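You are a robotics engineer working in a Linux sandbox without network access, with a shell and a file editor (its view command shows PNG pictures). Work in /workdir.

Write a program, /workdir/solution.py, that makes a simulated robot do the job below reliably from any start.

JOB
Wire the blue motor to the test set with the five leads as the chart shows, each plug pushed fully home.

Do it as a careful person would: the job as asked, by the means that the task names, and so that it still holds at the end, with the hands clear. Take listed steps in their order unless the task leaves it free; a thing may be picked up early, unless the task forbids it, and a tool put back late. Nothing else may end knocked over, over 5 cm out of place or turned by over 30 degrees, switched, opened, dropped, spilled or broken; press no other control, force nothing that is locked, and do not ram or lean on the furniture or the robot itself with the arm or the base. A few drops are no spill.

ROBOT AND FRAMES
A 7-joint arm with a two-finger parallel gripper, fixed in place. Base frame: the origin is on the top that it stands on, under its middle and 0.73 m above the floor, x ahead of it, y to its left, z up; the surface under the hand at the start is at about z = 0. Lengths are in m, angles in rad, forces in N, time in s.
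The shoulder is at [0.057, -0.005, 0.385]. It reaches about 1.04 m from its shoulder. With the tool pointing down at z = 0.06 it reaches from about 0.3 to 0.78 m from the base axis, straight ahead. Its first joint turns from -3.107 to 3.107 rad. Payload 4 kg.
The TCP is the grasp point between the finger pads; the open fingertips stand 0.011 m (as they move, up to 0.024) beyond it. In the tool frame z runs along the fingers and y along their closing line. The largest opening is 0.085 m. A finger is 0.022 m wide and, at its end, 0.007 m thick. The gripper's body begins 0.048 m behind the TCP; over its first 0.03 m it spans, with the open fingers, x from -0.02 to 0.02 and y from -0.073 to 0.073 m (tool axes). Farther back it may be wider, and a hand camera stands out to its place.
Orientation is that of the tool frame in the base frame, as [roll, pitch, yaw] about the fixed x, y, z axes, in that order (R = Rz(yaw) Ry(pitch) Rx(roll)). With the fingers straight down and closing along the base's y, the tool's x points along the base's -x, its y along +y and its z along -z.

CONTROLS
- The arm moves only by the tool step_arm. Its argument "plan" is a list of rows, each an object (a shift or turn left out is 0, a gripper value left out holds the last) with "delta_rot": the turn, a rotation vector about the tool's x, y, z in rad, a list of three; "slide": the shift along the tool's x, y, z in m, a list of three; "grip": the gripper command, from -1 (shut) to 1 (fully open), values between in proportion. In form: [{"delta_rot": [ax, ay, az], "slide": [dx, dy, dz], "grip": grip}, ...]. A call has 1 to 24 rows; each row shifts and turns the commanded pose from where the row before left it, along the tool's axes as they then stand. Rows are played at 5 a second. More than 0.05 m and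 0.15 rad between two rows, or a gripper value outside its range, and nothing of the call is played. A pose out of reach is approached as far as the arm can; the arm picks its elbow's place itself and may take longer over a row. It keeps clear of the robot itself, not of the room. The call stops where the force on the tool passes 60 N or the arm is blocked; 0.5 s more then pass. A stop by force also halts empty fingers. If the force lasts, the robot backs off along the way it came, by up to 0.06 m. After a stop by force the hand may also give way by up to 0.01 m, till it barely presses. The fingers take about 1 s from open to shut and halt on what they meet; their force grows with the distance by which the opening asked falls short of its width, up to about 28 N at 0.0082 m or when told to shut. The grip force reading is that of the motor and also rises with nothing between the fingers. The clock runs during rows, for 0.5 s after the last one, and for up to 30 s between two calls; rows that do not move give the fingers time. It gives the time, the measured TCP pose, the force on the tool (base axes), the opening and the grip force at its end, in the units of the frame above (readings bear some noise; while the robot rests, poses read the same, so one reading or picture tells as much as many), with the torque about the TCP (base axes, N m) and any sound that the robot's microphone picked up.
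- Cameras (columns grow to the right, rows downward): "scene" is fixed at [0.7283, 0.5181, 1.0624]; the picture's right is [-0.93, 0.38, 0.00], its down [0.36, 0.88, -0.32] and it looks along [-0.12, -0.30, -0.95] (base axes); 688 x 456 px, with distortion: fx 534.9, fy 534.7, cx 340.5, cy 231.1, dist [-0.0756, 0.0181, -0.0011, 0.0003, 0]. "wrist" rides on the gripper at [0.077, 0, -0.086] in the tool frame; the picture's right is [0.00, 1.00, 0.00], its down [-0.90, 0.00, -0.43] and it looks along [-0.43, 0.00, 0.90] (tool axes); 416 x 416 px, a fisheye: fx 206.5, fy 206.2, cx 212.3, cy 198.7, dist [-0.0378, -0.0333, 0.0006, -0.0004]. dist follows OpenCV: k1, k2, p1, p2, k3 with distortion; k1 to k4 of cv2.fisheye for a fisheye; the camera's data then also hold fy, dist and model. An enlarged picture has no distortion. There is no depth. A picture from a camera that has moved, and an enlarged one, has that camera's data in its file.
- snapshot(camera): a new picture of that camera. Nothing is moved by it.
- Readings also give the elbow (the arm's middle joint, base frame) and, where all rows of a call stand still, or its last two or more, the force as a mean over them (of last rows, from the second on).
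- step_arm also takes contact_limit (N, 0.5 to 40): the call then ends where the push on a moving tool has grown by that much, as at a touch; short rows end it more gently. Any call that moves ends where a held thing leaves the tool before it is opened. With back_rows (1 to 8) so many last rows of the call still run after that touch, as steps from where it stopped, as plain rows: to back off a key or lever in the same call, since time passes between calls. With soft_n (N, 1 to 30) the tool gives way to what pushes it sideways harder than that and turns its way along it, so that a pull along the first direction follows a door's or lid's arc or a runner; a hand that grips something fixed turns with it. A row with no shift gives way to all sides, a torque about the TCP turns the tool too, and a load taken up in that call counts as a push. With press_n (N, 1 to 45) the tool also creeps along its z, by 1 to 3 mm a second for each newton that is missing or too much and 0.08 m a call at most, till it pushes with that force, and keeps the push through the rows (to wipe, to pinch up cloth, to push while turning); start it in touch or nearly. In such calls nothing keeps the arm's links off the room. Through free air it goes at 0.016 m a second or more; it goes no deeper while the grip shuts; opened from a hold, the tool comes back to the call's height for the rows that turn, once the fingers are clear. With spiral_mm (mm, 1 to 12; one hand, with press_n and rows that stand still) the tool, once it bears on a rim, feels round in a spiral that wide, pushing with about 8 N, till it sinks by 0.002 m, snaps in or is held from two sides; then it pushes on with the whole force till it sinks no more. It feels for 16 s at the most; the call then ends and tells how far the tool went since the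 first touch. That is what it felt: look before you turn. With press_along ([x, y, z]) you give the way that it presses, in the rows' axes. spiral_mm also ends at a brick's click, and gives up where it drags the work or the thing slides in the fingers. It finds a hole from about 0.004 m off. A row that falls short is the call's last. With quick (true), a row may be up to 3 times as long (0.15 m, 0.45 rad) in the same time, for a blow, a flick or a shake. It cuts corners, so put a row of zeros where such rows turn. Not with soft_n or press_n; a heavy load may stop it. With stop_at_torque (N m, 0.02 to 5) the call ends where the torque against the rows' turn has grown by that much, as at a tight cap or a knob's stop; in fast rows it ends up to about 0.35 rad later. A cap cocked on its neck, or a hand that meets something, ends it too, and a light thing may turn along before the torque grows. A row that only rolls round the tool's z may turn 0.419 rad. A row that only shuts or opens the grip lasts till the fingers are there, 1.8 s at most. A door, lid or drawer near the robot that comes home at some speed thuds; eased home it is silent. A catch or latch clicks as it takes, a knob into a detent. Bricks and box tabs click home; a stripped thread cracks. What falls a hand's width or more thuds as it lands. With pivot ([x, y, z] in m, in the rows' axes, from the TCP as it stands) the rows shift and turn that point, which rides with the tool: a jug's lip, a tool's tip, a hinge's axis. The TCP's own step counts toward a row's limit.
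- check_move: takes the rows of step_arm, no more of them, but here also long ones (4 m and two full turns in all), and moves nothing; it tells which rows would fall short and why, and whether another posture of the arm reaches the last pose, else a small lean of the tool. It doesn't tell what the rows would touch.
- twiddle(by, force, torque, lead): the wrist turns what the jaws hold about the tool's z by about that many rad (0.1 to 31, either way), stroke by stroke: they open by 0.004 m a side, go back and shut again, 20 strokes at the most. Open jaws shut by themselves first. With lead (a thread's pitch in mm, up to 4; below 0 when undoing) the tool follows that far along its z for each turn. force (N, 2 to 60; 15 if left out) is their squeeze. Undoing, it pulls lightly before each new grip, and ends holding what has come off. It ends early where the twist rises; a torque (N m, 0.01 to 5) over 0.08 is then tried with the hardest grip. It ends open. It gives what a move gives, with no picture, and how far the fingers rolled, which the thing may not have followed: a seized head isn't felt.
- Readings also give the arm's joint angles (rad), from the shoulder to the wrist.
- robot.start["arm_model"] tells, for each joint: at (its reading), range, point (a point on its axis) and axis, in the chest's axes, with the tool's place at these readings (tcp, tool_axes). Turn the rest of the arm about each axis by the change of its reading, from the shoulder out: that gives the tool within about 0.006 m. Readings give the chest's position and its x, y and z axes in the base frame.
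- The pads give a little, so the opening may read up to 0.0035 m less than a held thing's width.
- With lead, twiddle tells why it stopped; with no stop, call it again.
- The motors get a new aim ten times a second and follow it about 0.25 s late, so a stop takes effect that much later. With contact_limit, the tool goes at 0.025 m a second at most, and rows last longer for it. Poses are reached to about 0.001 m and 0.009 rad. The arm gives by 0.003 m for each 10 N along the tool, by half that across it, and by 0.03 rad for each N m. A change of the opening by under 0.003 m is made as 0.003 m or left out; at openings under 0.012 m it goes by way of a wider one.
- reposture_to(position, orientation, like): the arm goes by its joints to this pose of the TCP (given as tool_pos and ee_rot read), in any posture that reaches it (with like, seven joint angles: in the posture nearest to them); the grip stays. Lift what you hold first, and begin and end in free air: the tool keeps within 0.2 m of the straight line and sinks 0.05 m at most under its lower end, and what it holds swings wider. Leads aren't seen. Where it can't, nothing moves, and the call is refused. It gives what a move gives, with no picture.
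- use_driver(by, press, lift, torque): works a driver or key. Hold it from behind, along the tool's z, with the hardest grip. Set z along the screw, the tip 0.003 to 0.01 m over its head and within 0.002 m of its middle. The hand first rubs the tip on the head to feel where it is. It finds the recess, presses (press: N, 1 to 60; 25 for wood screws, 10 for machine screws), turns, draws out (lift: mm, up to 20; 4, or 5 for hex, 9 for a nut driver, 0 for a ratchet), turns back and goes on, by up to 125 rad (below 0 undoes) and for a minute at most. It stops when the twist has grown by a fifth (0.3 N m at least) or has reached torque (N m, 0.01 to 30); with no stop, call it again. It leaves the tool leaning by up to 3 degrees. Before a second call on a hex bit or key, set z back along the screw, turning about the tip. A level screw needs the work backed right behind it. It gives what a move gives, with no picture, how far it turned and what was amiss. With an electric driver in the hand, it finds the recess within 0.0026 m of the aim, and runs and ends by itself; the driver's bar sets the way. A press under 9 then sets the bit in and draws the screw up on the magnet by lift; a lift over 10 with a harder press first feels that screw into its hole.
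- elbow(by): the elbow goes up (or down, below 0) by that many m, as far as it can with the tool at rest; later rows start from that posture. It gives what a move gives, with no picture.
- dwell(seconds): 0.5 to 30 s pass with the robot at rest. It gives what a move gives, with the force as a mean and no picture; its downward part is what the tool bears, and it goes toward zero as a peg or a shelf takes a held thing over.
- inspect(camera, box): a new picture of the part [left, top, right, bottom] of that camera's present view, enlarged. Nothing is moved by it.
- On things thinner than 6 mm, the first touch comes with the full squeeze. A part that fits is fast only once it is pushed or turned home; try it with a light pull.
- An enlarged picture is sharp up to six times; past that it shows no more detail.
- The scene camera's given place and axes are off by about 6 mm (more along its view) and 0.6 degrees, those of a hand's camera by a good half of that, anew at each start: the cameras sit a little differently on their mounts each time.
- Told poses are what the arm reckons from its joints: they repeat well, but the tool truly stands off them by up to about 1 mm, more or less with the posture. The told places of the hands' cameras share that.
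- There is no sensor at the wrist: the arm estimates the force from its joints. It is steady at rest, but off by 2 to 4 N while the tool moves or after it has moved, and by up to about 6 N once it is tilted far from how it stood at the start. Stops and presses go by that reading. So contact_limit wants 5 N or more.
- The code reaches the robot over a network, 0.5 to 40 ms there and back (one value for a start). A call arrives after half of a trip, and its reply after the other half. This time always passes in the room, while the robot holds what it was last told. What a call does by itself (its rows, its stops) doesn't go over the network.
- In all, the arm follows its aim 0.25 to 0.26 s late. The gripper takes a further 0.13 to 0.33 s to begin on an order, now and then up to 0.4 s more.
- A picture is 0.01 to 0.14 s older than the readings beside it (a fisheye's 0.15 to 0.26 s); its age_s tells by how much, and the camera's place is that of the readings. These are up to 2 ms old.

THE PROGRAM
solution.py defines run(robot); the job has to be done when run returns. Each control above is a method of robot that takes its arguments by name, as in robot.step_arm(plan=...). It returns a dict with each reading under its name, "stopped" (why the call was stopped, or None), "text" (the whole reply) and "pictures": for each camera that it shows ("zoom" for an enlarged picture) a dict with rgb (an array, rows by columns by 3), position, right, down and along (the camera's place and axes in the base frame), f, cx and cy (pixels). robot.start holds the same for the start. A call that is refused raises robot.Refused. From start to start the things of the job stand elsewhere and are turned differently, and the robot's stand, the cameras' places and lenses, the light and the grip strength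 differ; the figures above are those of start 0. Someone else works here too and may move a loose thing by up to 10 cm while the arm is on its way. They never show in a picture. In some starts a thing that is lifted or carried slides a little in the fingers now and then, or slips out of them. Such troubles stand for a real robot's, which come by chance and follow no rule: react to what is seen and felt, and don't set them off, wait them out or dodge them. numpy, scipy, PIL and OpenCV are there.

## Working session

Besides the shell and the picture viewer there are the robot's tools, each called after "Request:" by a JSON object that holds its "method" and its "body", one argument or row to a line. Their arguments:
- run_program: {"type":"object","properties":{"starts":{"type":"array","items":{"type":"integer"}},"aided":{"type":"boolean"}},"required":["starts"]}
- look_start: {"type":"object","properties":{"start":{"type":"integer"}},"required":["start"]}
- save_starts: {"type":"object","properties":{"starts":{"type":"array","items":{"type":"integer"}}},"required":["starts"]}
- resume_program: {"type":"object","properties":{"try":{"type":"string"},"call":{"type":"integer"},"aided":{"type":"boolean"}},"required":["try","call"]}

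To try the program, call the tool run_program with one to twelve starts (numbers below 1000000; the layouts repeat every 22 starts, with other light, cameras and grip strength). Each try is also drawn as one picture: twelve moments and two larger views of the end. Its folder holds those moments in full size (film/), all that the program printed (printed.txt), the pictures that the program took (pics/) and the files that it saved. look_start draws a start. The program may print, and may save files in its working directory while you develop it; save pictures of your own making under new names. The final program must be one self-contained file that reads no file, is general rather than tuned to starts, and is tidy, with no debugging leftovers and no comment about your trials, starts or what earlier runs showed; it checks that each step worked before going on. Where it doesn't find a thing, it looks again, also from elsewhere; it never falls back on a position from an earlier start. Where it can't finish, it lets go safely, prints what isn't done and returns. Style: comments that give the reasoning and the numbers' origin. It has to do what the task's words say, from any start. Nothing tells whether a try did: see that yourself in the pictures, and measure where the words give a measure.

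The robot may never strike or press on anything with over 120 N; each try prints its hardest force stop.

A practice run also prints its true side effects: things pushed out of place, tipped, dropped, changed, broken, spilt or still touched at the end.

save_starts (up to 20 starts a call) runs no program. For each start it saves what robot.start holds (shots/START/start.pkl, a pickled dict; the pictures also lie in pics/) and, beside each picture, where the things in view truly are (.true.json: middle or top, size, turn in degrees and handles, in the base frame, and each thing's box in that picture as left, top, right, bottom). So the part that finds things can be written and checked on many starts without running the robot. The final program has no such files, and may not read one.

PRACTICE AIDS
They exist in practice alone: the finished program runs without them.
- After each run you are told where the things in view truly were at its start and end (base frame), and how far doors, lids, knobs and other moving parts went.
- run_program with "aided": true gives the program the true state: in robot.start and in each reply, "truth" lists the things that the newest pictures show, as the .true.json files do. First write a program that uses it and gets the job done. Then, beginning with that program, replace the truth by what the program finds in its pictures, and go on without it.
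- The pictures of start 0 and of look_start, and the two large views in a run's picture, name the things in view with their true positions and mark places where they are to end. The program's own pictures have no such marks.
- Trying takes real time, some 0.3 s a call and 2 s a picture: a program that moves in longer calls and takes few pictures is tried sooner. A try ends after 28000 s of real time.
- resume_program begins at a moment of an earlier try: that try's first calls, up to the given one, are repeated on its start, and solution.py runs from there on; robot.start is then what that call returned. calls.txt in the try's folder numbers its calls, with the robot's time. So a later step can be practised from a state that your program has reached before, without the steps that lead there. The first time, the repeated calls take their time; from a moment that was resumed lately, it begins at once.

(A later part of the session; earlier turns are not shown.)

```bash
cd /workdir && sed -n 1,300p src/e_job.py
```

```text
# ---------------------------------------------------------------- the job

HOVER = 0.045           # height above a grip for the last look
LOOK_GAP = 0.04         # the fingers leave the plug and its surroundings in view
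HIGH = PIN + 0.095      # height above a seat at which the pin passes over the arches of seated cables
OVER = PIN + 0.06       # height above a seat from which the rings are measured
BACK_OFF = frame((0, 0, -0.04))     # along the fingers, this takes the pads off a seated plug


class Grip:
    """A way to take a lying plug, or a piece of its cable.

    The pads meet it `back` behind its front face, tilted by `tilt` toward the camera's
    side (the pin's, unless `flip`) and rolled by `roll` about the plug.  They open to
    `gap`, and their lowest corner comes down to `floor` above the bench.
    """

    def __init__(self, back, gap, tilt=np.pi / 2 - SLANT, roll=0.0, flip=False, floor=0.0):
        self.back, self.gap, self.tilt, self.roll, self.flip, self.floor = back, gap, tilt, roll, flip, floor

    def pose(self, plug):
        sink = (plug[2, 3] - self.floor - (self.gap / 2 + PAD_THICK) * abs(np.sin(self.roll))) / np.cos(self.roll)
        # The plug's axis cuts a chord off the pad's lowest corner; its middle is the grip point.
        slope = np.tan(max(self.tilt, 1e-3))
        ahead = (min(sink / slope, 2 * PAD_HALF) - sink * slope) / 2
        point = np.array([-PAD_HALF, 0, TIP_Z]) + turn([0, -self.tilt, 0]) @ (ahead, 0, -sink)
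        rotation = turn(plug[:3, 2] * self.roll) @ hand_rotation(bearing(plug[:3, 2]) + np.pi * self.flip, self.tilt)
        return frame(apply(plug, (0, 0, -self.back)) - rotation @ point, rotation)

    def along(self):
        """The stretch of the plug beside which the pads are lower than a cable's top."""
        reach = 0.0055 if self.tilt > 0.5 else PAD_HALF
        return -self.back + np.linspace(-reach, reach, 12)

    def lands_free(self, plug):
        """Whether the pads come down on bare bench, and shut without catching a cable."""
        across = np.arange(plug.pose[2, 3] + 0.0025, self.gap / 2 + PAD_THICK + 0.0005, 0.001)
        return plug.view.clutter(plug.pose, np.r_[across, -across], self.along(), but=plug.colour) < 0.85

    def is_crossed(self, plug):
        """Whether another cable lies across the plug just there."""
        return plug.view.clutter(plug.pose, (-0.003, 0.0, 0.003), self.along(), but=plug.colour) > 0.85


# Grips from which a plug can go straight into its socket.  Nearer than 0.018 m to the
# front the pads would meet the panel, farther than 0.024 m they would leave the body.
FINE_GRIPS = [Grip(back, gap) for gap in (0.022, 0.018) for back in (0.021, 0.024, 0.018)]
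# Grips that only serve to move a plug to a bare spot, the best first.  A tilt adds reach,
# a roll leans the hand off a device, and a floor keeps the pads above cables.
TILTS = ((0, False), (20, False), (0, True), (20, True), (35, False), (10, False), (48, False), (35, True))
BODY_GRIPS = [Grip(back, 0.018, rad(tilt), rad(roll), flip, floor)
              for rolls, floor in (((0,), 0.0), ((12, -12), 0.0), ((0,), 0.0045))
              for tilt, flip in TILTS for back in (0.015, 0.023, 0.008) for roll in rolls if tilt <= 20 or not floor]
# A hand that stands askew to the plug gets past a corner.  The plug is then 0.028 m across,
# and the pads either turn it straight or hold it by its ends.
ASKEW = rad(30)
ASKEW_GRIPS = [Grip(0.012, 0.034, rad(tilt), rad(roll)) for roll in (0, 12, -12) for tilt in (0, 20, 12, 30)]
CABLE_GRIPS = [Grip(0.0, 0.013, rad(tilt), flip=flip) for tilt, flip in TILTS[:5]]


class Wiring(Cell):
    def __init__(self, robot):
        super().__init__(robot)
        self.trail = []         # while a lead is held: the poses that lead back to where it lay
        self.misses = []        # tool poses of grips that didn't work

    def has_missed(self, pose):
        return any(distance < 0.007 and angle < 0.2 for distance, angle in (apart(pose, miss) for miss in self.misses))

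    def tether_allows(self, colour, points, length):
        """Whether the points are in reach of that much cable from the lead's seated plug, if it has one."""
        tops = [apply(device.socket(name), UP * (BODY + TAPER)) for device in self.devices
                for name, wired in device.wired.items() if wired == colour]
        # The bends at both ends and round the devices take up 0.08 m.
        return np.all([np.linalg.norm(points - top, axis=-1) < length - 0.08 for top in tops], axis=0)

    def is_overhung(self, points):
        """Whether wired leads hang over the points.  They would close over a hand there, and hook it as it rose."""
        u, v, _ = self.on_bench(points).T
        motor, test_set = (self.on_bench(device.pose[:3, 3]) for device in self.devices)
        return (bool(set(self.motor.wired.values()) & set(self.test_set.wired.values()))
                & (u > motor[0] - 0.03) & (u < test_set[0] + 0.03) & (v < max(motor[1], test_set[1]) + 0.15))

    def neighbours_clear(self, grip, plug):
        """The least distance from the hand, in the grip's pose, to other loose plugs."""
        boxes = [box for other in self.loose if np.linalg.norm(other.middle - plug[:3, 3]) < 0.15
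                 for box in other.boxes()]
        return hand_clearance(boxes, [grip.pose(plug)], grip.gap).min() if boxes else 1.0

    def descent(self, grip, plug):
        """The way down to a grip and the hand's least distance to the devices on it."""
        pose = grip.pose(plug)
        way = [aloft(pose), shifted(pose, UP * HOVER), pose]
        boxes = self.obstacles()
        return way, min(hand_clearance(boxes, in_steps(way[0], way[1:2]), LOOK_GAP).min(),
                        hand_clearance(boxes, in_steps(way[1], way[2:], step=0.015), grip.gap).min())

    def is_feasible(self, grip, piece):
        way, room = self.descent(grip, piece.pose)
        return room > 0.004 and self.arm.best_merit(way, self.obstacles() + [BENCH]) > 0

    def seats(self, device, socket, held):
        """The plug's poses at home, with the tool's, in which the hand clears seated plugs.

        The hand always leans back: at the front or sides its camera would hook a cable.
        """
        for lean in rad([-90, -75, -105, -60, -120, -45]):
            home = device.socket(socket) @ frame(rotation=hand_rotation(lean, 0))
            seat = home @ inverse(held)
            way = in_steps(shifted(seat, UP * OVER), [seat, seat @ BACK_OFF], step=0.01)
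            if hand_clearance(self.obstacles() + [BENCH], way, 0.02).min() > 0.001:
                yield lean, seat

    def sweep(self, device, seat):
        """Poses with the pin just clear of the panel, from behind the socket to before it.

        Seated cables arch over their neighbours, and would get pinched under a plug that
        came straight down.  Coming from behind, the plug pushes them away to the front.
        """
        poses = [shifted(seat, UP * (PIN + 0.0015) + device.pose[:3, 1] * v) for v in (-0.025, -0.018, -0.01, 0, 0.009)]
        free = np.minimum(*(hand_clearance(self.obstacles(), [shifted(pose, UP * z) for pose in poses], 0.013)
                            for z in (0.0, OVER - PIN)))
        return [pose for pose, room in zip(poses, free) if room > 0.003] or poses[3:4]

    def run_in(self, device, seat):
        """The way to above a seat; the plug comes in from the front, trailing its cable."""
        front, behind = shifted(seat, UP * HIGH + device.pose[:3, 1] * 0.09), self.sweep(device, seat)[0]
        return [front, raised_to(behind, front[2, 3]), raised_to(behind, seat[2, 3] + OVER)]

    def carries(self, start, device, seat, held):
        """Ways from a grip to above a seat."""
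        lift, (front, *rest) = shifted(start, UP * 0.03), self.run_in(device, seat)
        for swing, rise in ((0.5, 0.6), (0.2, 0.85), (0.0, 0.85), (0.2, 1.2)):
            middle = frame(blend(lift, front, 0.6)[:3, 3], blend(lift, front, swing)[:3, :3])
            middle[2, 3] = lift[2, 3] + rise * (front[2, 3] - lift[2, 3])
            way = [lift, middle, front, *rest]
            poses = in_steps(lift, way[1:], step=0.02)
            tips = np.array([apply(pose @ held, (0, 0, PIN)) for pose in poses])
            if min(hand_clearance(self.obstacles(), poses, 0.013).min(), clearance(self.obstacles(), tips).min()) > 0.003:
                yield way

    def routes(self, grip, plug, device, socket):
        """Whole ways from a grip to the socket, each with the hand's lean there and the carry."""
        start = grip.pose(plug)
        held = inverse(start) @ plug
        for lean, seat in self.seats(device, socket, held):
            for carry in itertools.islice(self.carries(start, device, seat, held), 2):
                yield [start] + carry + [self.sweep(device, seat)[0], seat, seat @ BACK_OFF], lean, carry

    def approach(self, lead_in, routes):
        """Go to the start of `lead_in` in a posture that does for it and one of the routes; returns that, or None."""
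        for least in (0.55, 0.3, 0.0):
            for route in routes:
                if self.arm.travel(lead_in + route[0], self.obstacles() + [BENCH], least):
                    return route
        return None

    def take(self, plug, device, socket):
        """Take a plug where it lies, if it can go straight to its socket from there.

        Returns its pose in the hand, the hand's lean at the socket and the carry, or None.
        """
        def suits(grip):
            # A neighbour that is brushed by a millimetre just rolls aside.
            return (grip.lands_free(plug) and not grip.is_crossed(plug) and not self.has_missed(grip.pose(plug.pose))
                    and self.neighbours_clear(grip, plug.pose) > -0.001 and self.descent(grip, plug.pose)[1] > 0.005)

        grip = next(filter(suits, FINE_GRIPS), None)
        route = grip and self.approach(self.descent(grip, plug.pose)[0], list(self.routes(grip, plug.pose, device, socket)))
        if not route:
            self.debug("noroute" if grip else "nogrip", [(int(g.lands_free(plug)), int(g.is_crossed(plug)), round(1000 * self.neighbours_clear(g, plug.pose)), round(1000 * self.descent(g, plug.pose)[1])) for g in FINE_GRIPS[3:4]])
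            return None
        return self.pick_up(self.look_again(plug, grip), grip), *route[1:]

    def look_again(self, plug, grip):
        """From above the plug: go down till the camera is close, and return the plug's exact pose."""
        self.arm.open_to(LOOK_GAP)
        self.arm.move([shifted(grip.pose(plug.pose), UP * HOVER)])
        self.arm.rest()
        view = self.close_view(plug)
        pose = fit_outline(view.picture, plug.pose)
        if not view.shows_body(plug.colour, pose):
            raise Trouble(f"the {plug.colour} plug is not where it was")
        return pose

    def shut_on(self, piece, grip):
        """From just above a plug or a piece of cable: go down and shut.  Returns its pose in the hand."""
        arm, pose = self.arm, grip.pose(piece)
        # A touch on the bench fixes the plug's depth in the pads better than the told pose does.
        arm.attempt([shifted(pose, -UP * (0.0 if grip.floor else 0.004))], step=0.004, contact_limit=7)
        if arm.pose[2, 3] - pose[2, 3] > 0.0028:
            raise Trouble("the fingers landed on something")
        arm.open_to(0)
        self.trail = [arm.pose]
        if not -0.002 < arm.gap - 2 * piece[2, 3] < (0.017 if grip in ASKEW_GRIPS else 0.002):
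            raise Trouble("the fingers didn't get the lead alone")
        return inverse(pose) @ piece

    def pick_up(self, piece, grip):
        arm, pose = self.arm, grip.pose(piece)
        self.misses.append(pose)
        arm.open_to(grip.gap)
        arm.move([shifted(pose, UP * 0.03)])
        arm.settle_at(shifted(pose, UP * 0.016))
        held = self.shut_on(piece, grip)
        self.misses.pop()
        return held

    def carry(self, way):
        self.trail += way
        self.arm.move(way, step=0.025, angle=0.1)

    def lower(self, pose):
        self.arm.attempt([shifted(pose, UP * 0.001)], step=0.005, contact_limit=7)

    def let_go(self):
        self.arm.open_to(min(self.arm.gap + 0.009, FULL_GAP))
        self.trail = []
        self.arm.attempt([shifted(self.arm.pose, UP * 0.03)], step=0.015)

    def bare_spots(self, plug, device, socket):
        """Poses near the plug from which it could go straight to its socket, the best first."""
        way_out = bearing(self.bench[:3, 0]) + (np.pi if device is self.motor else 0)
        shifts = np.arange(-0.2, 0.201, 0.01)
        trials = np.array(list(itertools.product(shifts, shifts, rad([0, 15, -15, 30, -30]))))
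        fronts = apply(flat_frame(*plug.pose[:3, 3], way_out), trials * (1, 1, 0))
        pins = np.c_[np.cos(way_out + trials[:, 2]), np.sin(way_out + trials[:, 2]), np.zeros(len(trials))]
        # The pads need 0.02 m to each side of the body, the pin and the tail half as much.
        along, need = np.array([(0.012, 0.01), (-0.008, 0.017), (-0.02, 0.021), (-0.032, 0.019), (-0.05, 0.008)]).T
        points = fronts[:, None] + along[:, None] * pins[:, None]
        spare = (self.overview.bare_radius(points, plug.colour) - need).min(1)
        inland = -self.on_bench(points)[..., 1].max(1)
        # Sideways is best: forward drags the cable, and back lays it in loops.  But a plug that is
        # turned springs back unless the bend behind it is drawn out.  Every grip reaches from 0.33 to 0.76 m.
        ahead = trials[:, 0] - 0.08 * np.clip(abs(wrap(plug.yaw - way_out)) - rad(25), 0, 1)
        radius = np.linalg.norm(fronts, axis=1)
        merit = (np.minimum(spare, 0.012) - 0.08 * np.hypot(1.2 * ahead, trials[:, 1]) - 0.008 * np.abs(trials[:, 2])
                 + 0.15 * np.minimum(inland, 0.09) - 0.05 * np.abs(radius - np.clip(radius, 0.33, 0.76)))
        # A lead that is loose at both ends may slide off the bench if its slack bulges over the edge.
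        is_fast = any(plug.colour in each.wired.values() for each in self.devices)
        slack = 0.2 if is_fast else -self.on_bench(plug.middle)[1] - 0.02
        allowed = ((spare > -0.003) & (inland > 0.045) & (trials[:, 0] > -slack) & ~self.is_overhung(fronts)
                   & self.tether_allows(plug.colour, points[:, -1], CABLE_LENGTH)
                   & (np.hypot(*trials[:, :2].T) + 0.05 * np.abs(trials[:, 2]) > 0.015))
        grip, judged = FINE_GRIPS[0], []
        for i in np.flatnonzero(allowed)[np.argsort(-merit[allowed])]:
            spot = lying_plug(*fronts[i, :2], way_out + trials[i, 2])
            if (all(np.linalg.norm(fronts[i] - other) > 0.035 for other in judged)
                    and hand_clearance(self.obstacles(), [grip.pose(spot)], grip.gap).min() > 0.015):
                judged.append(fronts[i])
                if any(self.arm.best_merit(way, self.obstacles() + [BENCH]) > 0.25
                       for way, _, _ in self.routes(grip, spot, device, socket)):
                    yield spot

    @staticmethod
    def body_holds(plug):
        """Ways to take a plug: each is a grip, what it takes, and how far that lies behind the plug's front."""
        turned = [Plug(plug.colour, after(plug.pose, np.eye(6)[3] * yaw), plug.likeness, plug.view) for yaw in (ASKEW, -ASKEW)]
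        return [(grip, plug, 0.0) for grip in BODY_GRIPS] + [(grip, piece, 0.0) for grip in ASKEW_GRIPS for piece in turned]

    def holds(self, plug):
        """Ways to take a lead in order to move its plug, the surest first."""
        def risk(hold):
            grip, piece, back = hold
            return (max(0.0, 0.001 - self.neighbours_clear(grip, piece.pose)) / 0.001 + 3 * grip.is_crossed(piece)
                    + (1 + 4 * grip.tilt if grip.floor else 3 * (not grip.lands_free(piece)))
                    + 4 * self.has_missed(grip.pose(piece.pose)) + 5 * back * (1 + 2 * grip.tilt)
                    + 1.5 * (grip in ASKEW_GRIPS))

        def feasible(hold):
            return self.is_feasible(*hold[:2])

        holds = sorted(self.body_holds(plug), key=risk)
        yield from filter(feasible, [hold for hold in holds if risk(hold) < 2])
        holds = [hold for hold in holds if risk(hold) >= 2]
        holds += [(grip, piece, back) for back, piece in self.look_along(plug)[1::2] for grip in CABLE_GRIPS
                  if not self.is_overhung(piece.pose[:3, 3])]
        yield from filter(feasible, sorted(holds, key=risk))

    def way_aside(self, grip, piece, back, spot):
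        """The way on which a hold brings its plug to the spot, or None."""
        start, end = grip.pose(piece.pose), grip.pose(spot @ frame((piece.pose[2, 3] - spot[2, 3], 0, -back)))
        if back:
            # Hanging by its cable the plug touches down pin first, and is laid as the hand goes back.
            over = shifted(end, UP * (back + PIN) + spot[:3, 2] * (back + PIN))
            way = [shifted(start, UP * 0.02), raised_to(blend(start, over, 0.5), over[2, 3] + 0.015),
                   shifted(over, UP * 0.01), shifted(end, UP * 0.015), end]
            ways = [way] if self.tether_allows(piece.colour, over[:3, 3], CABLE_LENGTH + 0.06 - back) else []
        else:
            # The last bit goes pin first, which lays the cable straight behind the plug.
            before = shifted(end, UP * 0.025 - spot[:3, 2] * 0.02)
            ways = [[shifted(start, UP * 0.025), before, shifted(end, UP * 0.01), end],
                    [aloft(start), aloft(before), before, shifted(end, UP * 0.01), end]]
        return next((way for way in ways
                     if hand_clearance(self.obstacles(), in_steps(way[0], way, step=0.02), grip.gap).min() > 0.004), None)

    @staticmethod
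    def pivot(grip, spot):
```

```bash
cd /workdir && sed -n 300,600p src/e_job.py; cat trap.py
```

```text
    def pivot(grip, spot):
        """Poses from a grip on the plug at the spot to the first fine grip, with the pads just off the bench."""
        stages = np.linspace(*[(each.back, each.gap, each.tilt, each.roll) for each in (grip, FINE_GRIPS[0])], 4)
        return [shifted(Grip(*stage).pose(spot), UP * 0.002) for stage in stages[1:]]

    def regrip(self, grip, spot):
        """Change to a fine grip.  The pads stay round the plug, or its cable would swing it back."""
        fine, before = FINE_GRIPS[0], None
        for _ in range(5):
            self.arm.open_to(0.017)
            self.arm.move(self.pivot(grip, spot))
            meant = self.shut_on(spot, fine)
            slip = (inverse(meant) @ self.held_pose(meant)[0])[2, 3]
            self.debug("slip", round(slip * 1000, 1))
            if -0.0028 < slip < 0.0035:
                return meant
            # A bent cable walks the plug by about the same way each time that the pads open.
            found = spot @ frame(UP * slip)
            walk = 0.0 if before is None else (inverse(before) @ found)[2, 3]
            grip, spot, before = fine, found @ frame(UP * 0.8 * walk), found
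        raise Trouble("the cable keeps drawing the plug out of the pads")

    def take_aside(self, plug, device, socket):
        """Move a plug to a bare spot.  Returns as take() does; None if the plug had to be let go there."""
        spots = list(itertools.islice(self.bare_spots(plug, device, socket), 4))
        for (grip, piece, back), spot in ((hold, spot) for hold in self.holds(plug) for spot in spots):
            down, way = self.descent(grip, piece.pose)[0], self.way_aside(grip, piece, back, spot)
            if not way:
                continue
            route = None if piece is not plug or grip.flip else self.approach(
                down + way + self.pivot(grip, spot), list(self.routes(FINE_GRIPS[0], spot, device, socket))[:3])
            if route or self.arm.travel(down + way, self.obstacles() + [BENCH]):
                self.debug("rough", vars(grip), self.on_bench([plug.pose[:3, 3], piece.pose[:3, 3], spot[:3, 3]])[:, :2].round(2).tolist())
                self.pick_up(self.look_again(plug, grip) if piece is plug else piece.pose, grip)
                self.carry(way[:-1])
                self.lower(way[-1])
                if route:
                    self.trail = [way[-1]]
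                    return self.regrip(grip, spot), *route[1:]
                self.let_go()
                return None
        raise OutOfReach(f"there is no way to get at the {plug.colour} plug")

    def rakes(self, plug):
        """Ways on which the shut fingers come down behind a plug and draw it into the open."""
        body = apply(plug.pose, (0, 0, -0.02)) * (1, 1, 0)
        towards = bearing(self.bench[:3, 1]) + rad(np.arange(0, 360, 20))
        outs = np.c_[np.cos(towards), np.sin(towards), np.zeros(len(towards))]
        gain = clearance(self.obstacles(), body + 0.035 * outs) - clearance(self.obstacles(), body)
        for slant, i, lean, camera, behind in itertools.product(
                rad([0, 25, -25]), np.argsort(-gain)[:5], rad([0, 15, 30]), (-1, 1), (0.01, 0.013, 0.017)):
            # The hand shows its narrow side to what is in the way; a lean clears that, a slant adds reach.
            rotation = turn(outs[i] * slant) @ hand_rotation(bearing(camera * outs[i]), -camera * lean)
            corner = rotation @ (camera * PAD_HALF, 0, TIP_Z) - UP * PAD_THICK * abs(np.sin(slant))
            start = frame(body - behind * outs[i] - corner, rotation)
            way = [aloft(start), shifted(start, UP * 0.02), start, shifted(start, outs[i] * (behind + 0.035))]
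            if (gain[i] > 0.015 and hand_clearance(plug.boxes(), in_steps(way[1], way[2:3], step=0.004), 0.0).min() > 0.0015
                    and hand_clearance(self.obstacles(), in_steps(way[0], way, step=0.015), 0.0).min() > 0.003):
                yield way

    def rake(self, plug):
        """Draw out a plug that lies too near to something for any grip; False if it doesn't, or can't be."""
        if any(self.is_feasible(grip, piece) for grip, piece, _ in self.body_holds(plug) if not grip.floor):
            return False
        arm = self.arm
        for way in self.rakes(plug):
            if not self.has_missed(way[2]) and arm.travel(way, self.obstacles() + [BENCH]):
                self.misses.append(way[2])
                arm.open_to(0)
                arm.move(way[1:2])
                arm.settle_at(way[1])
                arm.attempt([shifted(way[2], -UP * 0.003)], step=0.004, contact_limit=7)
                height = arm.pose[2, 3] - way[2][2, 3]
                self.debug("rake", round(height, 4), self.on_bench(plug.middle)[:2].round(2).tolist())
                # It clears the bench by 0.001 m; if it has landed on the lead, it bears on that by as much.
                lift = UP * (height + (0.001 if height < 0.003 else -0.001))
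                arm.attempt([shifted(pose, lift) for pose in way[2:]], step=0.005, contact_limit=15)
                return True
        return False

    def held_pose(self, meant):
        """The plug's pose in the hand as the camera sees it now, and how well that fits."""
        plug = self.arm.pose @ meant
        picture = self.enlarge(apply(plug, plug_patch((-0.012, 0.012), (-BODY - 0.014, PIN + 0.008))))
        plug, fit = fit_held(picture, plug)
        return inverse(self.arm.pose) @ plug, fit

    def remeasure(self, device, socket):
        """Correct the device's pose by its free rings, seen in the posture in which the plug goes in."""
        free = sorted(device.free_sockets(),
                      key=lambda name: np.linalg.norm(np.subtract(device.sockets[name], device.sockets[socket])))[:3]
        picture, rings = self.read_rings(device, 0.005, free)
        if not rings and len(free) < 3:     # cables may hide the last ones; the pin will tell
            self.debug("norings")
            return
        slack = np.array([0.003, 0.003, 0.0005, 0.001, 0.001, 0.005])
        pose, misfit = fit_panel(picture, device, rings, slack) if rings else (None, np.inf)
        if misfit > 0.0004:
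            device.may_have_moved = True
            raise Trouble(f"the sockets of the {device.name} are not where they were")
        self.debug("rings", list(rings), device.socket(socket), pose @ frame((*device.sockets[socket], 0)))
        device.pose = pose

    def enter(self, device, seat):
        """Put the pin into the hole, and tell whether it went in; `seat` is the tool's pose with the plug home."""
        arm, sweep = self.arm, self.sweep(device, seat)
        if not arm.attempt([shifted(sweep[0], UP * 0.004)], step=0.005, contact_limit=15):
            return False
        arm.attempt([sweep[0], sweep[-1]], step=0.005, contact_limit=8)
        # The hole takes a pin from 0.0015 m off, and the camera is least sure along its view, which
        # runs along v.  The pin hops from place to place, since dragging it would swing the plug.
        for u, v in ((0, 0), (0, 0.002), (0, -0.002), (0.0018, 0), (-0.0018, 0), (0, 0.004), (0, -0.004)):
            over = shifted(seat, device.pose[:3, :3] @ (u, v, PIN + 0.002))
            arm.settle_at(over)
            # The pin slides in for 0.009 m against 6 N at most, so more force means it is on the rim.
            arm.attempt([shifted(over, -UP * 0.01)], step=0.002, contact_limit=10)
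            depth = PIN + seat[2, 3] - arm.pose[2, 3]
            self.debug("hop", round(depth * 1000, 1))
            if depth > 0.003:
                return True
            arm.attempt([raised_to(arm.pose, over[2, 3])], step=0.004)
        return False

    def push_home(self):
        """Push the entered plug till its catch snaps, and tell whether it did."""
        arm, start = self.arm, self.arm.pose
        # The catch takes about 18 N, and the outstretched arm gives by up to 0.015 m under 30 N.
        arm.attempt([shifted(start, -UP * 0.032)], step=0.002, contact_limit=28)
        self.debug("push", "snap" in arm.sounds, round((arm.pose[2, 3] - start[2, 3]) * 1000, 1))
        # In giving, the arm also presses sideways, which can wedge the pin.  Small circles free it.
        for radius, force in ((0.001, 25), (0.0018, 28), (0.0012, 33)):
            if "snap" in arm.sounds or arm.pose[2, 3] < start[2, 3] - 0.014:
                break
            circle = [shifted(arm.pose, radius * np.array([np.cos(part), np.sin(part), 0])) for part in rad(np.arange(0, 360, 45))]
            arm.play(arm.rows([arm.pose] + circle + [arm.pose]), press_n=force, press_along=(start[:3, :3].T @ -UP).tolist())
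            self.debug("circle", "snap" in arm.sounds, round((arm.pose[2, 3] - start[2, 3]) * 1000, 1), arm.force.tolist())
        return "snap" in arm.sounds

    def draw_out(self, seat):
        """Draw the pin straight out; never so hard that the device, of 50 N, comes along."""
        arm = self.arm
        arm.attempt([shifted(arm.pose, UP * 0.002)], step=0.002)
        drawn = arm.attempt([raised_to(arm.pose, seat[2, 3] + PIN + 0.012)], step=0.003, contact_limit=30)
        self.debug("drawn", drawn, arm.force.tolist(), arm.gap)
        return drawn and arm.gap > 0.011

    def leave_in(self, colour, device, socket):
        self.arm.open_to(0.022)
        self.trail, device.wired[socket] = [], colour
        self.arm.attempt([self.arm.pose @ BACK_OFF], step=0.02)

    def wire(self, colour, device, socket, meant, lean, carry):
        """Take the plug in the hand to its socket and push it home; `meant` is its pose in the hand."""
        arm = self.arm
        self.carry(carry)
        for _ in range(3):
            arm.rest()
            self.remeasure(device, socket)
            held, fit = self.held_pose(meant)
            self.debug("over", round(np.degrees(rotvec((inverse(meant) @ held)[:3, :3])[1]), 1), round(fit, 1), meant, held)
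            # The hand makes up for the plug's swing, so that the pin goes in upright.
            seat = device.socket(socket) @ frame(rotation=hand_rotation(lean, 0)) @ inverse(held)
            # A plug with all its rims in sight fits by 4 or more.
            if fit < 2.5 or apart(meant, held)[1] > rad(15) or hand_clearance(self.obstacles(), [seat], 0.013).min() < -0.001:
                raise Trouble("the plug has slid in the fingers")
            arm.sounds = ""
            has_snapped = self.enter(device, seat) and self.push_home()
            if has_snapped or not self.draw_out(seat):
                self.leave_in(colour, device, socket)
                if not has_snapped:     # either its catch holds it after all, or it has slipped out of the fingers
                    self.check_sockets(device)
                return
            arm.move([raised_to(arm.pose, carry[-1][2, 3]), carry[-1]], step=0.02)
        device.may_have_moved = True
        raise Trouble("the plug doesn't go home")

    def hauls(self, device, socket):
        """Ways to unplug a lead, lift it and lay it along the front of the bench, toward the other device.

        Each is the way to the grip, the way up, the way down, and what wire() needs to put the plug back.
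        """
        outward = 1 if device is self.test_set else -1
        along, u = bearing(self.bench[:3, 0]), self.on_bench(device.pose[:3, 3])[0]
        for height, span, beyond, twist in itertools.product((0.58, 0.52), (0.61, 0.53), (0.1, 0.03, -0.04), rad([90, 60, 30])):
            # The loose plug touches down 0.09 m from the edge, clear of the wired leads.
            foot = apply(self.bench, (u + outward * beyond, -0.09, 0))
            spot = lying_plug(*(foot - outward * span * self.bench[:3, 0])[:2], along + np.pi * (outward > 0))
            end = FINE_GRIPS[0].pose(spot)
            held = inverse(end) @ spot
            top = frame(foot + UP * height, hand_rotation(along - np.pi / 2 - outward * twist, 0)) @ inverse(held)
            down = [shifted(end, UP * 0.08 - spot[:3, 2] * 0.1), shifted(end, UP * 0.015 - spot[:3, 2] * 0.01), end]
            if hand_clearance(self.obstacles(), in_steps(top, down), 0.022).min() > 0.01:
                for lean, seat in self.seats(device, socket, held):
                    run_in = self.run_in(device, seat)
                    yield ([aloft(seat @ BACK_OFF), seat @ BACK_OFF, seat], [shifted(seat, UP * HIGH), run_in[0], top],
                           down, (held, lean, run_in))

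    def lay_afresh(self, colour, device, socket):
        """Bring a lead's loose plug into the open by lifting the lead from its seated end till it dangles."""
        arm = self.arm
        self.rise()
        del device.wired[socket]
        hauls = [(sum(haul[:3], []), haul) for haul in self.hauls(device, socket)]
        haul = self.approach([], hauls)
        device.wired[socket] = colour
        if not haul:
            raise Trouble(f"the {colour} lead can't be laid afresh")
        (_, before, seat), up, down, way_back = haul[1]
        arm.open_to(0.022)
        arm.move([before])
        arm.attempt([seat], step=0.005, contact_limit=12)
        arm.open_to(0)
        if abs(arm.gap - 2 * PLUG_RADIUS) > 0.002 or not self.draw_out(seat):
            self.leave_in(colour, device, socket)
            raise Trouble(f"the {colour} plug doesn't come out")
        del device.wired[socket]
        self.trail = down[::-1]
        # A free lead weighs under 1 N; the limit is set by the force reading's drift.
        if not arm.attempt(up, step=0.005, angle=0.02, contact_limit=14) and arm.gap > 0.011:
            self.wire(colour, device, socket, *way_back)
            raise Trouble(f"the {colour} lead is caught")
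        arm.move(down[:-1], step=0.02, angle=0.08)
        self.lower(down[-1])
        self.let_go()

    def recover(self):
        """Take a lead that is still held back to where it lay, and free the hand."""
        arm = self.arm
        if self.trail and arm.gap > 0.002:
            nearest = int(np.argmin([apart(arm.pose, pose)[0] for pose in self.trail]))
            if nearest == 0 or arm.attempt(self.trail[nearest:0:-1], step=0.005, angle=0.03, contact_limit=18):
                self.lower(self.trail[0])
            self.let_go()
        self.trail = []
        self.rise()

    def connect(self, colour, device, socket):
        """One attempt to get a plug of that colour into the socket, or at least nearer to that."""
        if device.may_have_moved:
            self.find_again(device)
        plug = self.find_plug(colour, device)
        if self.is_overhung(plug.middle):
            raise OutOfReach(f"the {colour} plug lies under the wired leads")
        taken = self.take(plug, device, socket)
        if not taken and not self.rake(plug):
            taken = self.take_aside(plug, device, socket)
        if taken:
            self.wire(colour, device, socket, *taken)

    def trouble_in(self, step, *arguments):
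        """Do a step.  If it goes wrong, free the hand and return the trouble; otherwise None."""
        try:
            step(*arguments)
        except Trouble as trouble:
            self.debug("TROUBLE", trouble)
            self.recover()
            return trouble
        return None

    def wire_lead(self, colour):
        # The test set comes first, as its lower panel takes up too little cable to drag the other plug.
        ends, failures = list(zip((self.test_set, self.motor), CHART[colour])), 0
        for _ in range(18):
            open_ends = [(device, socket) for device, socket in ends if socket not in device.wired]
            if not open_ends:
                return
            self.debug("=====", colour, open_ends[0][0].name)
            trouble = self.trouble_in(self.connect, colour, *open_ends[0])
            failures = 0 if open_ends[0][1] in open_ends[0][0].wired else failures + 1
            if isinstance(trouble, OutOfReach) or failures >= 7:
                failures = 0
                if len(open_ends) == 1:
                    self.debug("afresh")
                    self.trouble_in(self.lay_afresh, colour, *next(end for end in ends if end not in open_ends))
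                # Either way the other end has the next turn.
                ends = open_ends[::-1] if len(open_ends) == 2 else ends

    def debug(self, *a):
        pass
from sol import *
from rec import out
def shot(c,dev,half=.2):
    p=Picture(c.robot.start['pictures']['scene'],np.eye(4))
    px=p.project(apply(dev.pose,[(x,y,z) for x in(-half,half) for y in(-.14,.14) for z in(-dev.height,0)]))
    lo=np.maximum(px.min(0),0);hi=np.minimum(px.max(0),(687,455))
    c.robot.inspect(camera='scene',box=np.r_[lo,hi].astype(int).tolist())
def about(pose,point,vec):
    return pose@frame(point)@frame(rotation=turn(vec))@frame(-np.array(point))@inverse(pose)
def shaft_ways(c,roll,swing,pitch=rad(13)):
    M=c.motor.pose
    R=turn(M[:3,0]*roll)@hand_rotation(bearing(-M[:3,0]),0)
    g=frame(apply(M,(-.100,0,-.0785))-R@(0,0,.004),R)
    foot=(.052,0,-.138);heel=(.105,0,-.133)
    def at(p,s):
        A=about(M,foot,(0,min(p,rad(5.4)),0));M1=A@M
        B=about(M1,heel,(0,max(0,p-rad(5.4)),0));H=apply(M1,heel)
        return about(frame(),H,UP*s)@B@A@g
    up=[at(p,0) for p in np.linspace(0,pitch,5)[1:]]
    sw=[at(pitch,s) for s in np.linspace(0,swing,6)[1:]]
    dn=[at(p,swing) for p in np.linspace(pitch,0,5)[1:]]
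    P=apply(about(frame(),apply(M,heel),UP*swing)@M,(.034,0,0))
    back=[about(frame(),P,-UP*s)@dn[-1] for s in np.linspace(0,swing,6)[1:]]
    return g,up,sw,dn,back
def finish(c,dev):
    c.rise();c.look_down(dev.pose[:3,3]+c.bench[:3,1]*.1,.35,bearing(c.bench[:3,1]));c.snapshot();shot(c,dev,.3)
def lift(c,roll,swing):
    arm=c.arm;g,up,sw,dn,back=shaft_ways(c,roll,swing)
    pre=g@frame((0,0,-.045));way=[aloft(pre),pre,g]+up+sw+dn+back
    ok=arm.travel(way,STAND+c.backdrop+[BENCH]);out('DBG travel',ok)
    if not ok: return
    arm.open_to(.03);arm.move([pre]);arm.rest();c.snapshot()
    arm.attempt([g],step=.005,contact_limit=10);arm.settle_at(g);arm.open_to(0);arm.rest()
    for name,w in(('up',up),('swing',sw),('down',dn),('back',back)):
        for p in w:
            ok=arm.attempt([p],step=.004,angle=.03)
            out('DBG',name,'' if ok else 'STOP',np.round((arm.pose[:3,3]-p[:3,3])*1000).astype(int),np.round(arm.force).astype(int),round(arm.gap*1000,1))
            if not ok or arm.gap<.008: break
        shot(c,c.motor)
        if not ok or arm.gap<.008: break
    arm.open_to(.03);arm.attempt([arm.pose@frame((0,0,-.04))]);finish(c,c.motor)
def haul(c,plug,dev,pts,limit,lay=False):
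    """pts: where the held plug goes, in dev's frame at bench level"""
    arm=c.arm;T=dev.pose@frame((0,0,-dev.height));why=[];arm.open_to(.02)
    for grip,piece,back in itertools.islice(c.holds(plug),14):
        down=c.descent(grip,piece.pose)[0];g=down[-1];off=g[:3,3]-piece.pose[:3,3]
        for yaw,tip in ([(0,0),(-20,0)] if lay else [(y,t) for t in (0,40) for y in (0,40,-40,80)]):
            way=[shifted(g,UP*.012)]
            for i,p in enumerate(pts):
                part=(i+1)/len(pts);R=turn(UP*rad(yaw)*part)@turn(-piece.pose[:3,1]*rad(-tip)*part)
                way.append(frame(apply(T,p)+R@off+UP*.004*(not lay),R@g[:3,:3]))
            cl=hand_clearance(c.obstacles(),in_steps(way[0],way),.013).min();m=arm.best_merit(down+way,c.obstacles()+[BENCH]) if cl>.002 else None
            why.append((round(cl,3),m and round(m,2)))
            if m and m>.1 and arm.travel(down+way,c.obstacles()+[BENCH]): break
        else: continue
        break
    else:
        out('DBG no haul',str(why[:16]).replace('np.float64',''));return False
    out('DBG hold',np.round(list(vars(grip).values()),2),back,yaw,tip)
    c.pick_up((piece if back else c.look_again(plug,grip)).pose,grip);c.trail+=way
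    if lay:
        arm.attempt(way[:-1],step=.01,contact_limit=15);c.lower(way[-1]);c.let_go();return True
    k=0;F=0
    for p in in_steps(arm.pose,way,step=.02 if F<5 else .01,angle=.2):
        ok=arm.attempt([p],step=.005);F=np.linalg.norm(arm.force)
        if F>5: out('DBG pull',(apply(inverse(T),arm.pose[:3,3]-R@off)*100).round().astype(int),int(F),round(arm.gap*1000,1));k+=1
        if F>5 and k%2: shot(c,dev,.3)
        if not ok or F>limit or arm.gap<.002: break
    out('DBG ended',ok,int(F),arm.gap)
    shot(c,dev,.3);c.recover();return True
def shove(c,u,d):
    arm=c.arm;T=c.test_set.pose@frame((0,0,-.07));arm.open_to(0)
    for side in (90,0,180,-90):
      for tilt in (0,15,30):
        R=turn(T[:3,1]*-rad(tilt))@turn(T[:3,0]*rad(-20))@hand_rotation(bearing(T[:3,0])+rad(side),0)
        at=lambda v,z=.045:frame(apply(T,(u,v,z))-R@(0,0,TIP_Z),R)
        way=[aloft(at(.10)),at(.10),at(.08-d)]
        if arm.travel(way,STAND+[arm.wall,BENCH]): break
      else: continue
      break
    out('DBG shove',side,tilt);arm.move(way[1:2])
    for v in np.arange(.08,.08-d,-.015):
        ok=arm.attempt([at(v)],step=.004);out('DBG v',round(v,3),ok,np.round(arm.force).astype(int))
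        if not ok or np.linalg.norm(arm.force)>40: break
    arm.attempt([at(v+.02)]);c.rise()
def go(c,n):
    c.survey();c.measure_edge();go2(c,n)
def go2(c,n):
    if n%22==13:
        c.look_down(c.test_set.pose[:3,3]+c.bench[:3,0]*.1,.35,bearing(c.bench[:3,1]));c.snapshot();shot(c,c.test_set,.3)
        shove(c,{35:.10,57:.03}[n],{35:.075,57:.06}[n])
        c.look_down(c.test_set.pose[:3,3]+c.bench[:3,0]*.1,.35,bearing(c.bench[:3,1]));c.snapshot();shot(c,c.test_set,.3)
    elif n in(29,54,37): c.arm.open_to(.02);lift(c,rad(-55),rad(35))
    else:
        shot(c,c.motor)
        plug=c.find_plug('black',c.motor);u=apply(inverse(c.motor.pose),plug.pose[:3,3])
        out('DBG near plug',u.round(3))
        haul(c,plug,c.motor,[(u[0]+.03,.06,.025),(u[0]+.03,.085,.0065)],20,lay=True);c.rise()
        plug=c.find_plug('black',c.test_set);shot(c,c.motor)
        haul(c,plug,c.motor,[(.38,.13,.08),(.36,.18,.22),(.32,.2,.38),(.28,.2,.53)],12);finish(c,c.motor)
```

```bash
cd /workdir && cat ed.py fake.py lib.py dbg.sh final.sh stub.sh tops.py; cat sw.py; ls runs | tail -12
```

```text
class F:
    def __init__(s,n): s.p=next(iter(__import__('glob').glob(f'/workdir/src/{n}_*.py')));s.s=open(s.p).read()
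    def sub(s,a,b):
        assert s.s.count(a)==1,(s.s.count(a),a)
        s.s=s.s.replace(a,b);s.save();return s
    def cut(s,a,b,new):
        assert s.s.count(a)==1,(s.s.count(a),a)
        i=s.s.index(a);j=s.s.index(b,i) if b else len(s.s)
        s.s=s.s[:i]+new+s.s[j:];s.save();return s
    def save(s): open(s.p,'w').write(s.s)
"""Development only: a kinematic stand-in for the robot."""
from rp import *
class Kin:
    class Refused(Exception): pass
    def __init__(s,start,last):
        s.start=start;s.m=ArmModel(start);s.q=np.array([last['joint angles']]);s.gap=last['finger_gap'];s.held=.013;s.n=0
        s.pose=frame(*[p[0] for p in s.m.forward(s.q)[:2]])
    def read(s):
        s.n+=1
        return {'tool_pos':s.pose[:3,3].tolist(),'ee_rot':Rotation.from_matrix(s.pose[:3,:3]).as_euler('xyz').tolist(),'joint angles':s.q[0].tolist(),'finger_gap':s.gap,'contact_force':[0,0,0],'wrist_torque':[0,0,0],'stopped':None,'text':'','time_s':0}
    def step_arm(s,plan,**k):
        assert 1<=len(plan)<=24
        for r in plan:
            assert np.linalg.norm(r.get('slide',[0]))<=.05 and np.linalg.norm(r.get('delta_rot',[0]))<=.15
            s.pose=s.pose@frame(r.get('slide',(0,0,0)),turn(r.get('delta_rot',(0,0,0))));s.q=s.m.solve(s.q,s.pose,5)[0]
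            if 'grip' in r: s.gap=(r['grip']+1)/2*FULL_GAP or s.held
        return s.read()
    def reposture_to(s,position,orientation,like):
        s.q=np.array([like]);s.pose=frame(position,Rotation.from_euler('xyz',orientation).as_matrix());return s.read()
    def dwell(s,**k): return s.read()
    def elbow(s,**k): return s.read()
    def check_move(s,**k): return {}
    def inspect(s,**k): pass
def kin(c):
    c.robot=c.arm.robot=Kin(c.robot.start,c.arm.reading);c.arm.reading=c.robot.read()
    c.look_again=lambda plug,grip:(c.arm.move([shifted(grip.pose(plug.pose),UP*HOVER)]),plug.pose)[1];c.snapshot=lambda:None
    return c
def finds(run):
    """call numbers before each find_plug"""
    r=[];prev=''
    for f in sorted(glob.glob(f'runs/{run}/rec/*.pkl')):
        who=pickle.load(open(f,'rb'))['who']
        if 'overlook' in who and 'overlook' not in prev: r.append(int(f[-8:-4])-1)
        prev=who
    return r
from sol import *
import pickle,glob,json,time,sys
from mont import mont
np.set_printoptions(precision=4,suppress=True,linewidth=160)
class FakeRobot:
    class Refused(Exception): pass
    def __init__(s,start): s.start=start
    def check_move(s,**k): return {}
def load(f,cls=None):
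    d=pickle.load(open(f,'rb'));st=d['state']
    c=(cls or Job)(FakeRobot(pickle.load(open(f.rsplit('/',2)[0]+'/start.pkl','rb'))))
    c.arm.reading=d['last'];c.mount=st['mount'];c.motor.pose=st['motor'];c.test_set.pose=st['test_set'];c.motor.wired,c.test_set.wired=st['wired']
    if st['bench'] is not None: c.set_bench(st['bench'])
    return c,Picture(d['pic'],st['mount']),d
def recs(pat,who):
    for f in sorted(glob.glob(f'runs/{pat}/rec/*.pkl')):
        if who in pickle.load(open(f,'rb'))['who']: yield f
def draw(p,pts=(),label='',col=(255,0,255)):
    im=np.ascontiguousarray(p.rgb[...,::-1].astype(np.uint8))
    for x in (p.project(pts) if len(pts) else []): cv2.circle(im,(int(x[0]*8),int(x[1]*8)),8,col,-1,cv2.LINE_AA,3)
    cv2.putText(im,label,(4,14),0,0.5,(0,0,255),1);return im
def tag(f): return f.split('/')[1].replace('_start','/')+'/'+f[-8:-4]
#!/bin/bash
# compact event log; lines of attempts that went straight through are left out unless $2 is set
for d in /workdir/runs/$1; do echo -n "## $(basename $d)"; awk '/^[0-9]/{n=$1} /^DBG/{ if ($2=="rings") next; if ($2=="=====") printf "\n[%s]", n; $1=""; printf "%s;", $0}' $d/log.txt | sed -E "s/===== //; s/ +/ /g; s/\[ /[/g; s/'//g; s/np.float64//g; s/, /,/g; s/test set/set/; s/; the commanded pose is now the measured one//; s/([^0-9])0\./\1./g; s/TROUBLE/!!/g; s/ nogrip [^;]*;//; s/rough \[[^]]*\] \[(\[[^]]*\]),\[[^]]*\],\[[^]]*\]\]/rough\1/; s/(over [^ ]* [^ ]*) \[[^]]*\]/\1/g; s/(circle [A-Za-z]* [^ ]*) \[[^]]*\]/\1/g; s/True/T/g; s/False/F/g" | { if [ -z "$2" ]; then grep -vE '^\[[0-9]+\] [a-z]+ [a-z]+;( rough[^;]*;( slip [^;]*;)+)? (norings; )?over [^;]*; hop [^;]*; push T [^;]*;$'; else cat; fi; }; done
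#!/bin/bash
# the program without its development hooks
cd /workdir; ./build.sh
python - <<'PY'
import re
s=open('sol.py').read()
s=s.replace("\n    def debug(self, *a):\n        pass\n","")
s=re.sub(r"(?m)^ *self\.debug\(.*\n","",s)
assert 'debug' not in s
compile(s,'solution.py','exec')
open('solution.py','w').write(s)
print(len(s.splitlines()),'lines')
PY
#!/bin/bash
cd /workdir; ./build.sh; printf "import sys\nsys.path.insert(0,'/workdir')\nfrom exp import run\n" > solution.py
# usage: tops.py run call...   first close look's overview after each of these calls, rectified
from rp import *
ims=[];run=sys.argv[1].replace('/','_start')
for a in sys.argv[2:]:
    if '/' in a: run=a.replace('/','_start');continue
    ov=None
    for f in sorted(glob.glob(f'runs/{run}/rec/*.pkl')):
        if int(f[-8:-4])<=int(a): continue
        who=pickle.load(open(f,'rb'))['who']
        if 'overlook' in who: ov=f
        elif ov and 'look_closer' in who: break
    c,p,d=load(ov);c2,p2,_=load(f);mid=c.on_bench(p2.pose[:3,3]-p2.pose[:3,2]*p2.pose[2,3]/p2.pose[2,2])
    g=plane_grid(c.bench@frame((mid[0],-.17,.004)),.16,.18,.0012)[::-1]
    im=np.ascontiguousarray(p.sample(g)[...,::-1].astype(np.uint8))
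    g2=p2.shows(g);im[g2]=p2.sample(g)[...,::-1][g2]
    cv2.putText(im,run[9:]+':'+a,(4,14),0,.5,(0,0,255),1);ims.append(im)
mont(ims,'v/m.png',5,260)
from lib import *
SHAFT, TOE, HEEL = np.array([(-0.100, 0, -0.0785), (0.052, 0, -0.138), (0.105, 0, -0.133)])
def about(point, vector): return frame(point) @ frame(rotation=turn(vector)) @ frame(-point)
def tipped(pitch, swing):
    first = about(TOE, (0, min(pitch, rad(5.4)), 0));heel = apply(first, HEEL)
    return about(heel, UP*swing) @ about(heel, (0, max(0, pitch - rad(5.4)), 0)) @ first
022_start63
022_start64
022_start65
023_start88
023_start89
023_start90
024_start29
024_start37
024_start54
025_start29
025_start37
025_start54
```

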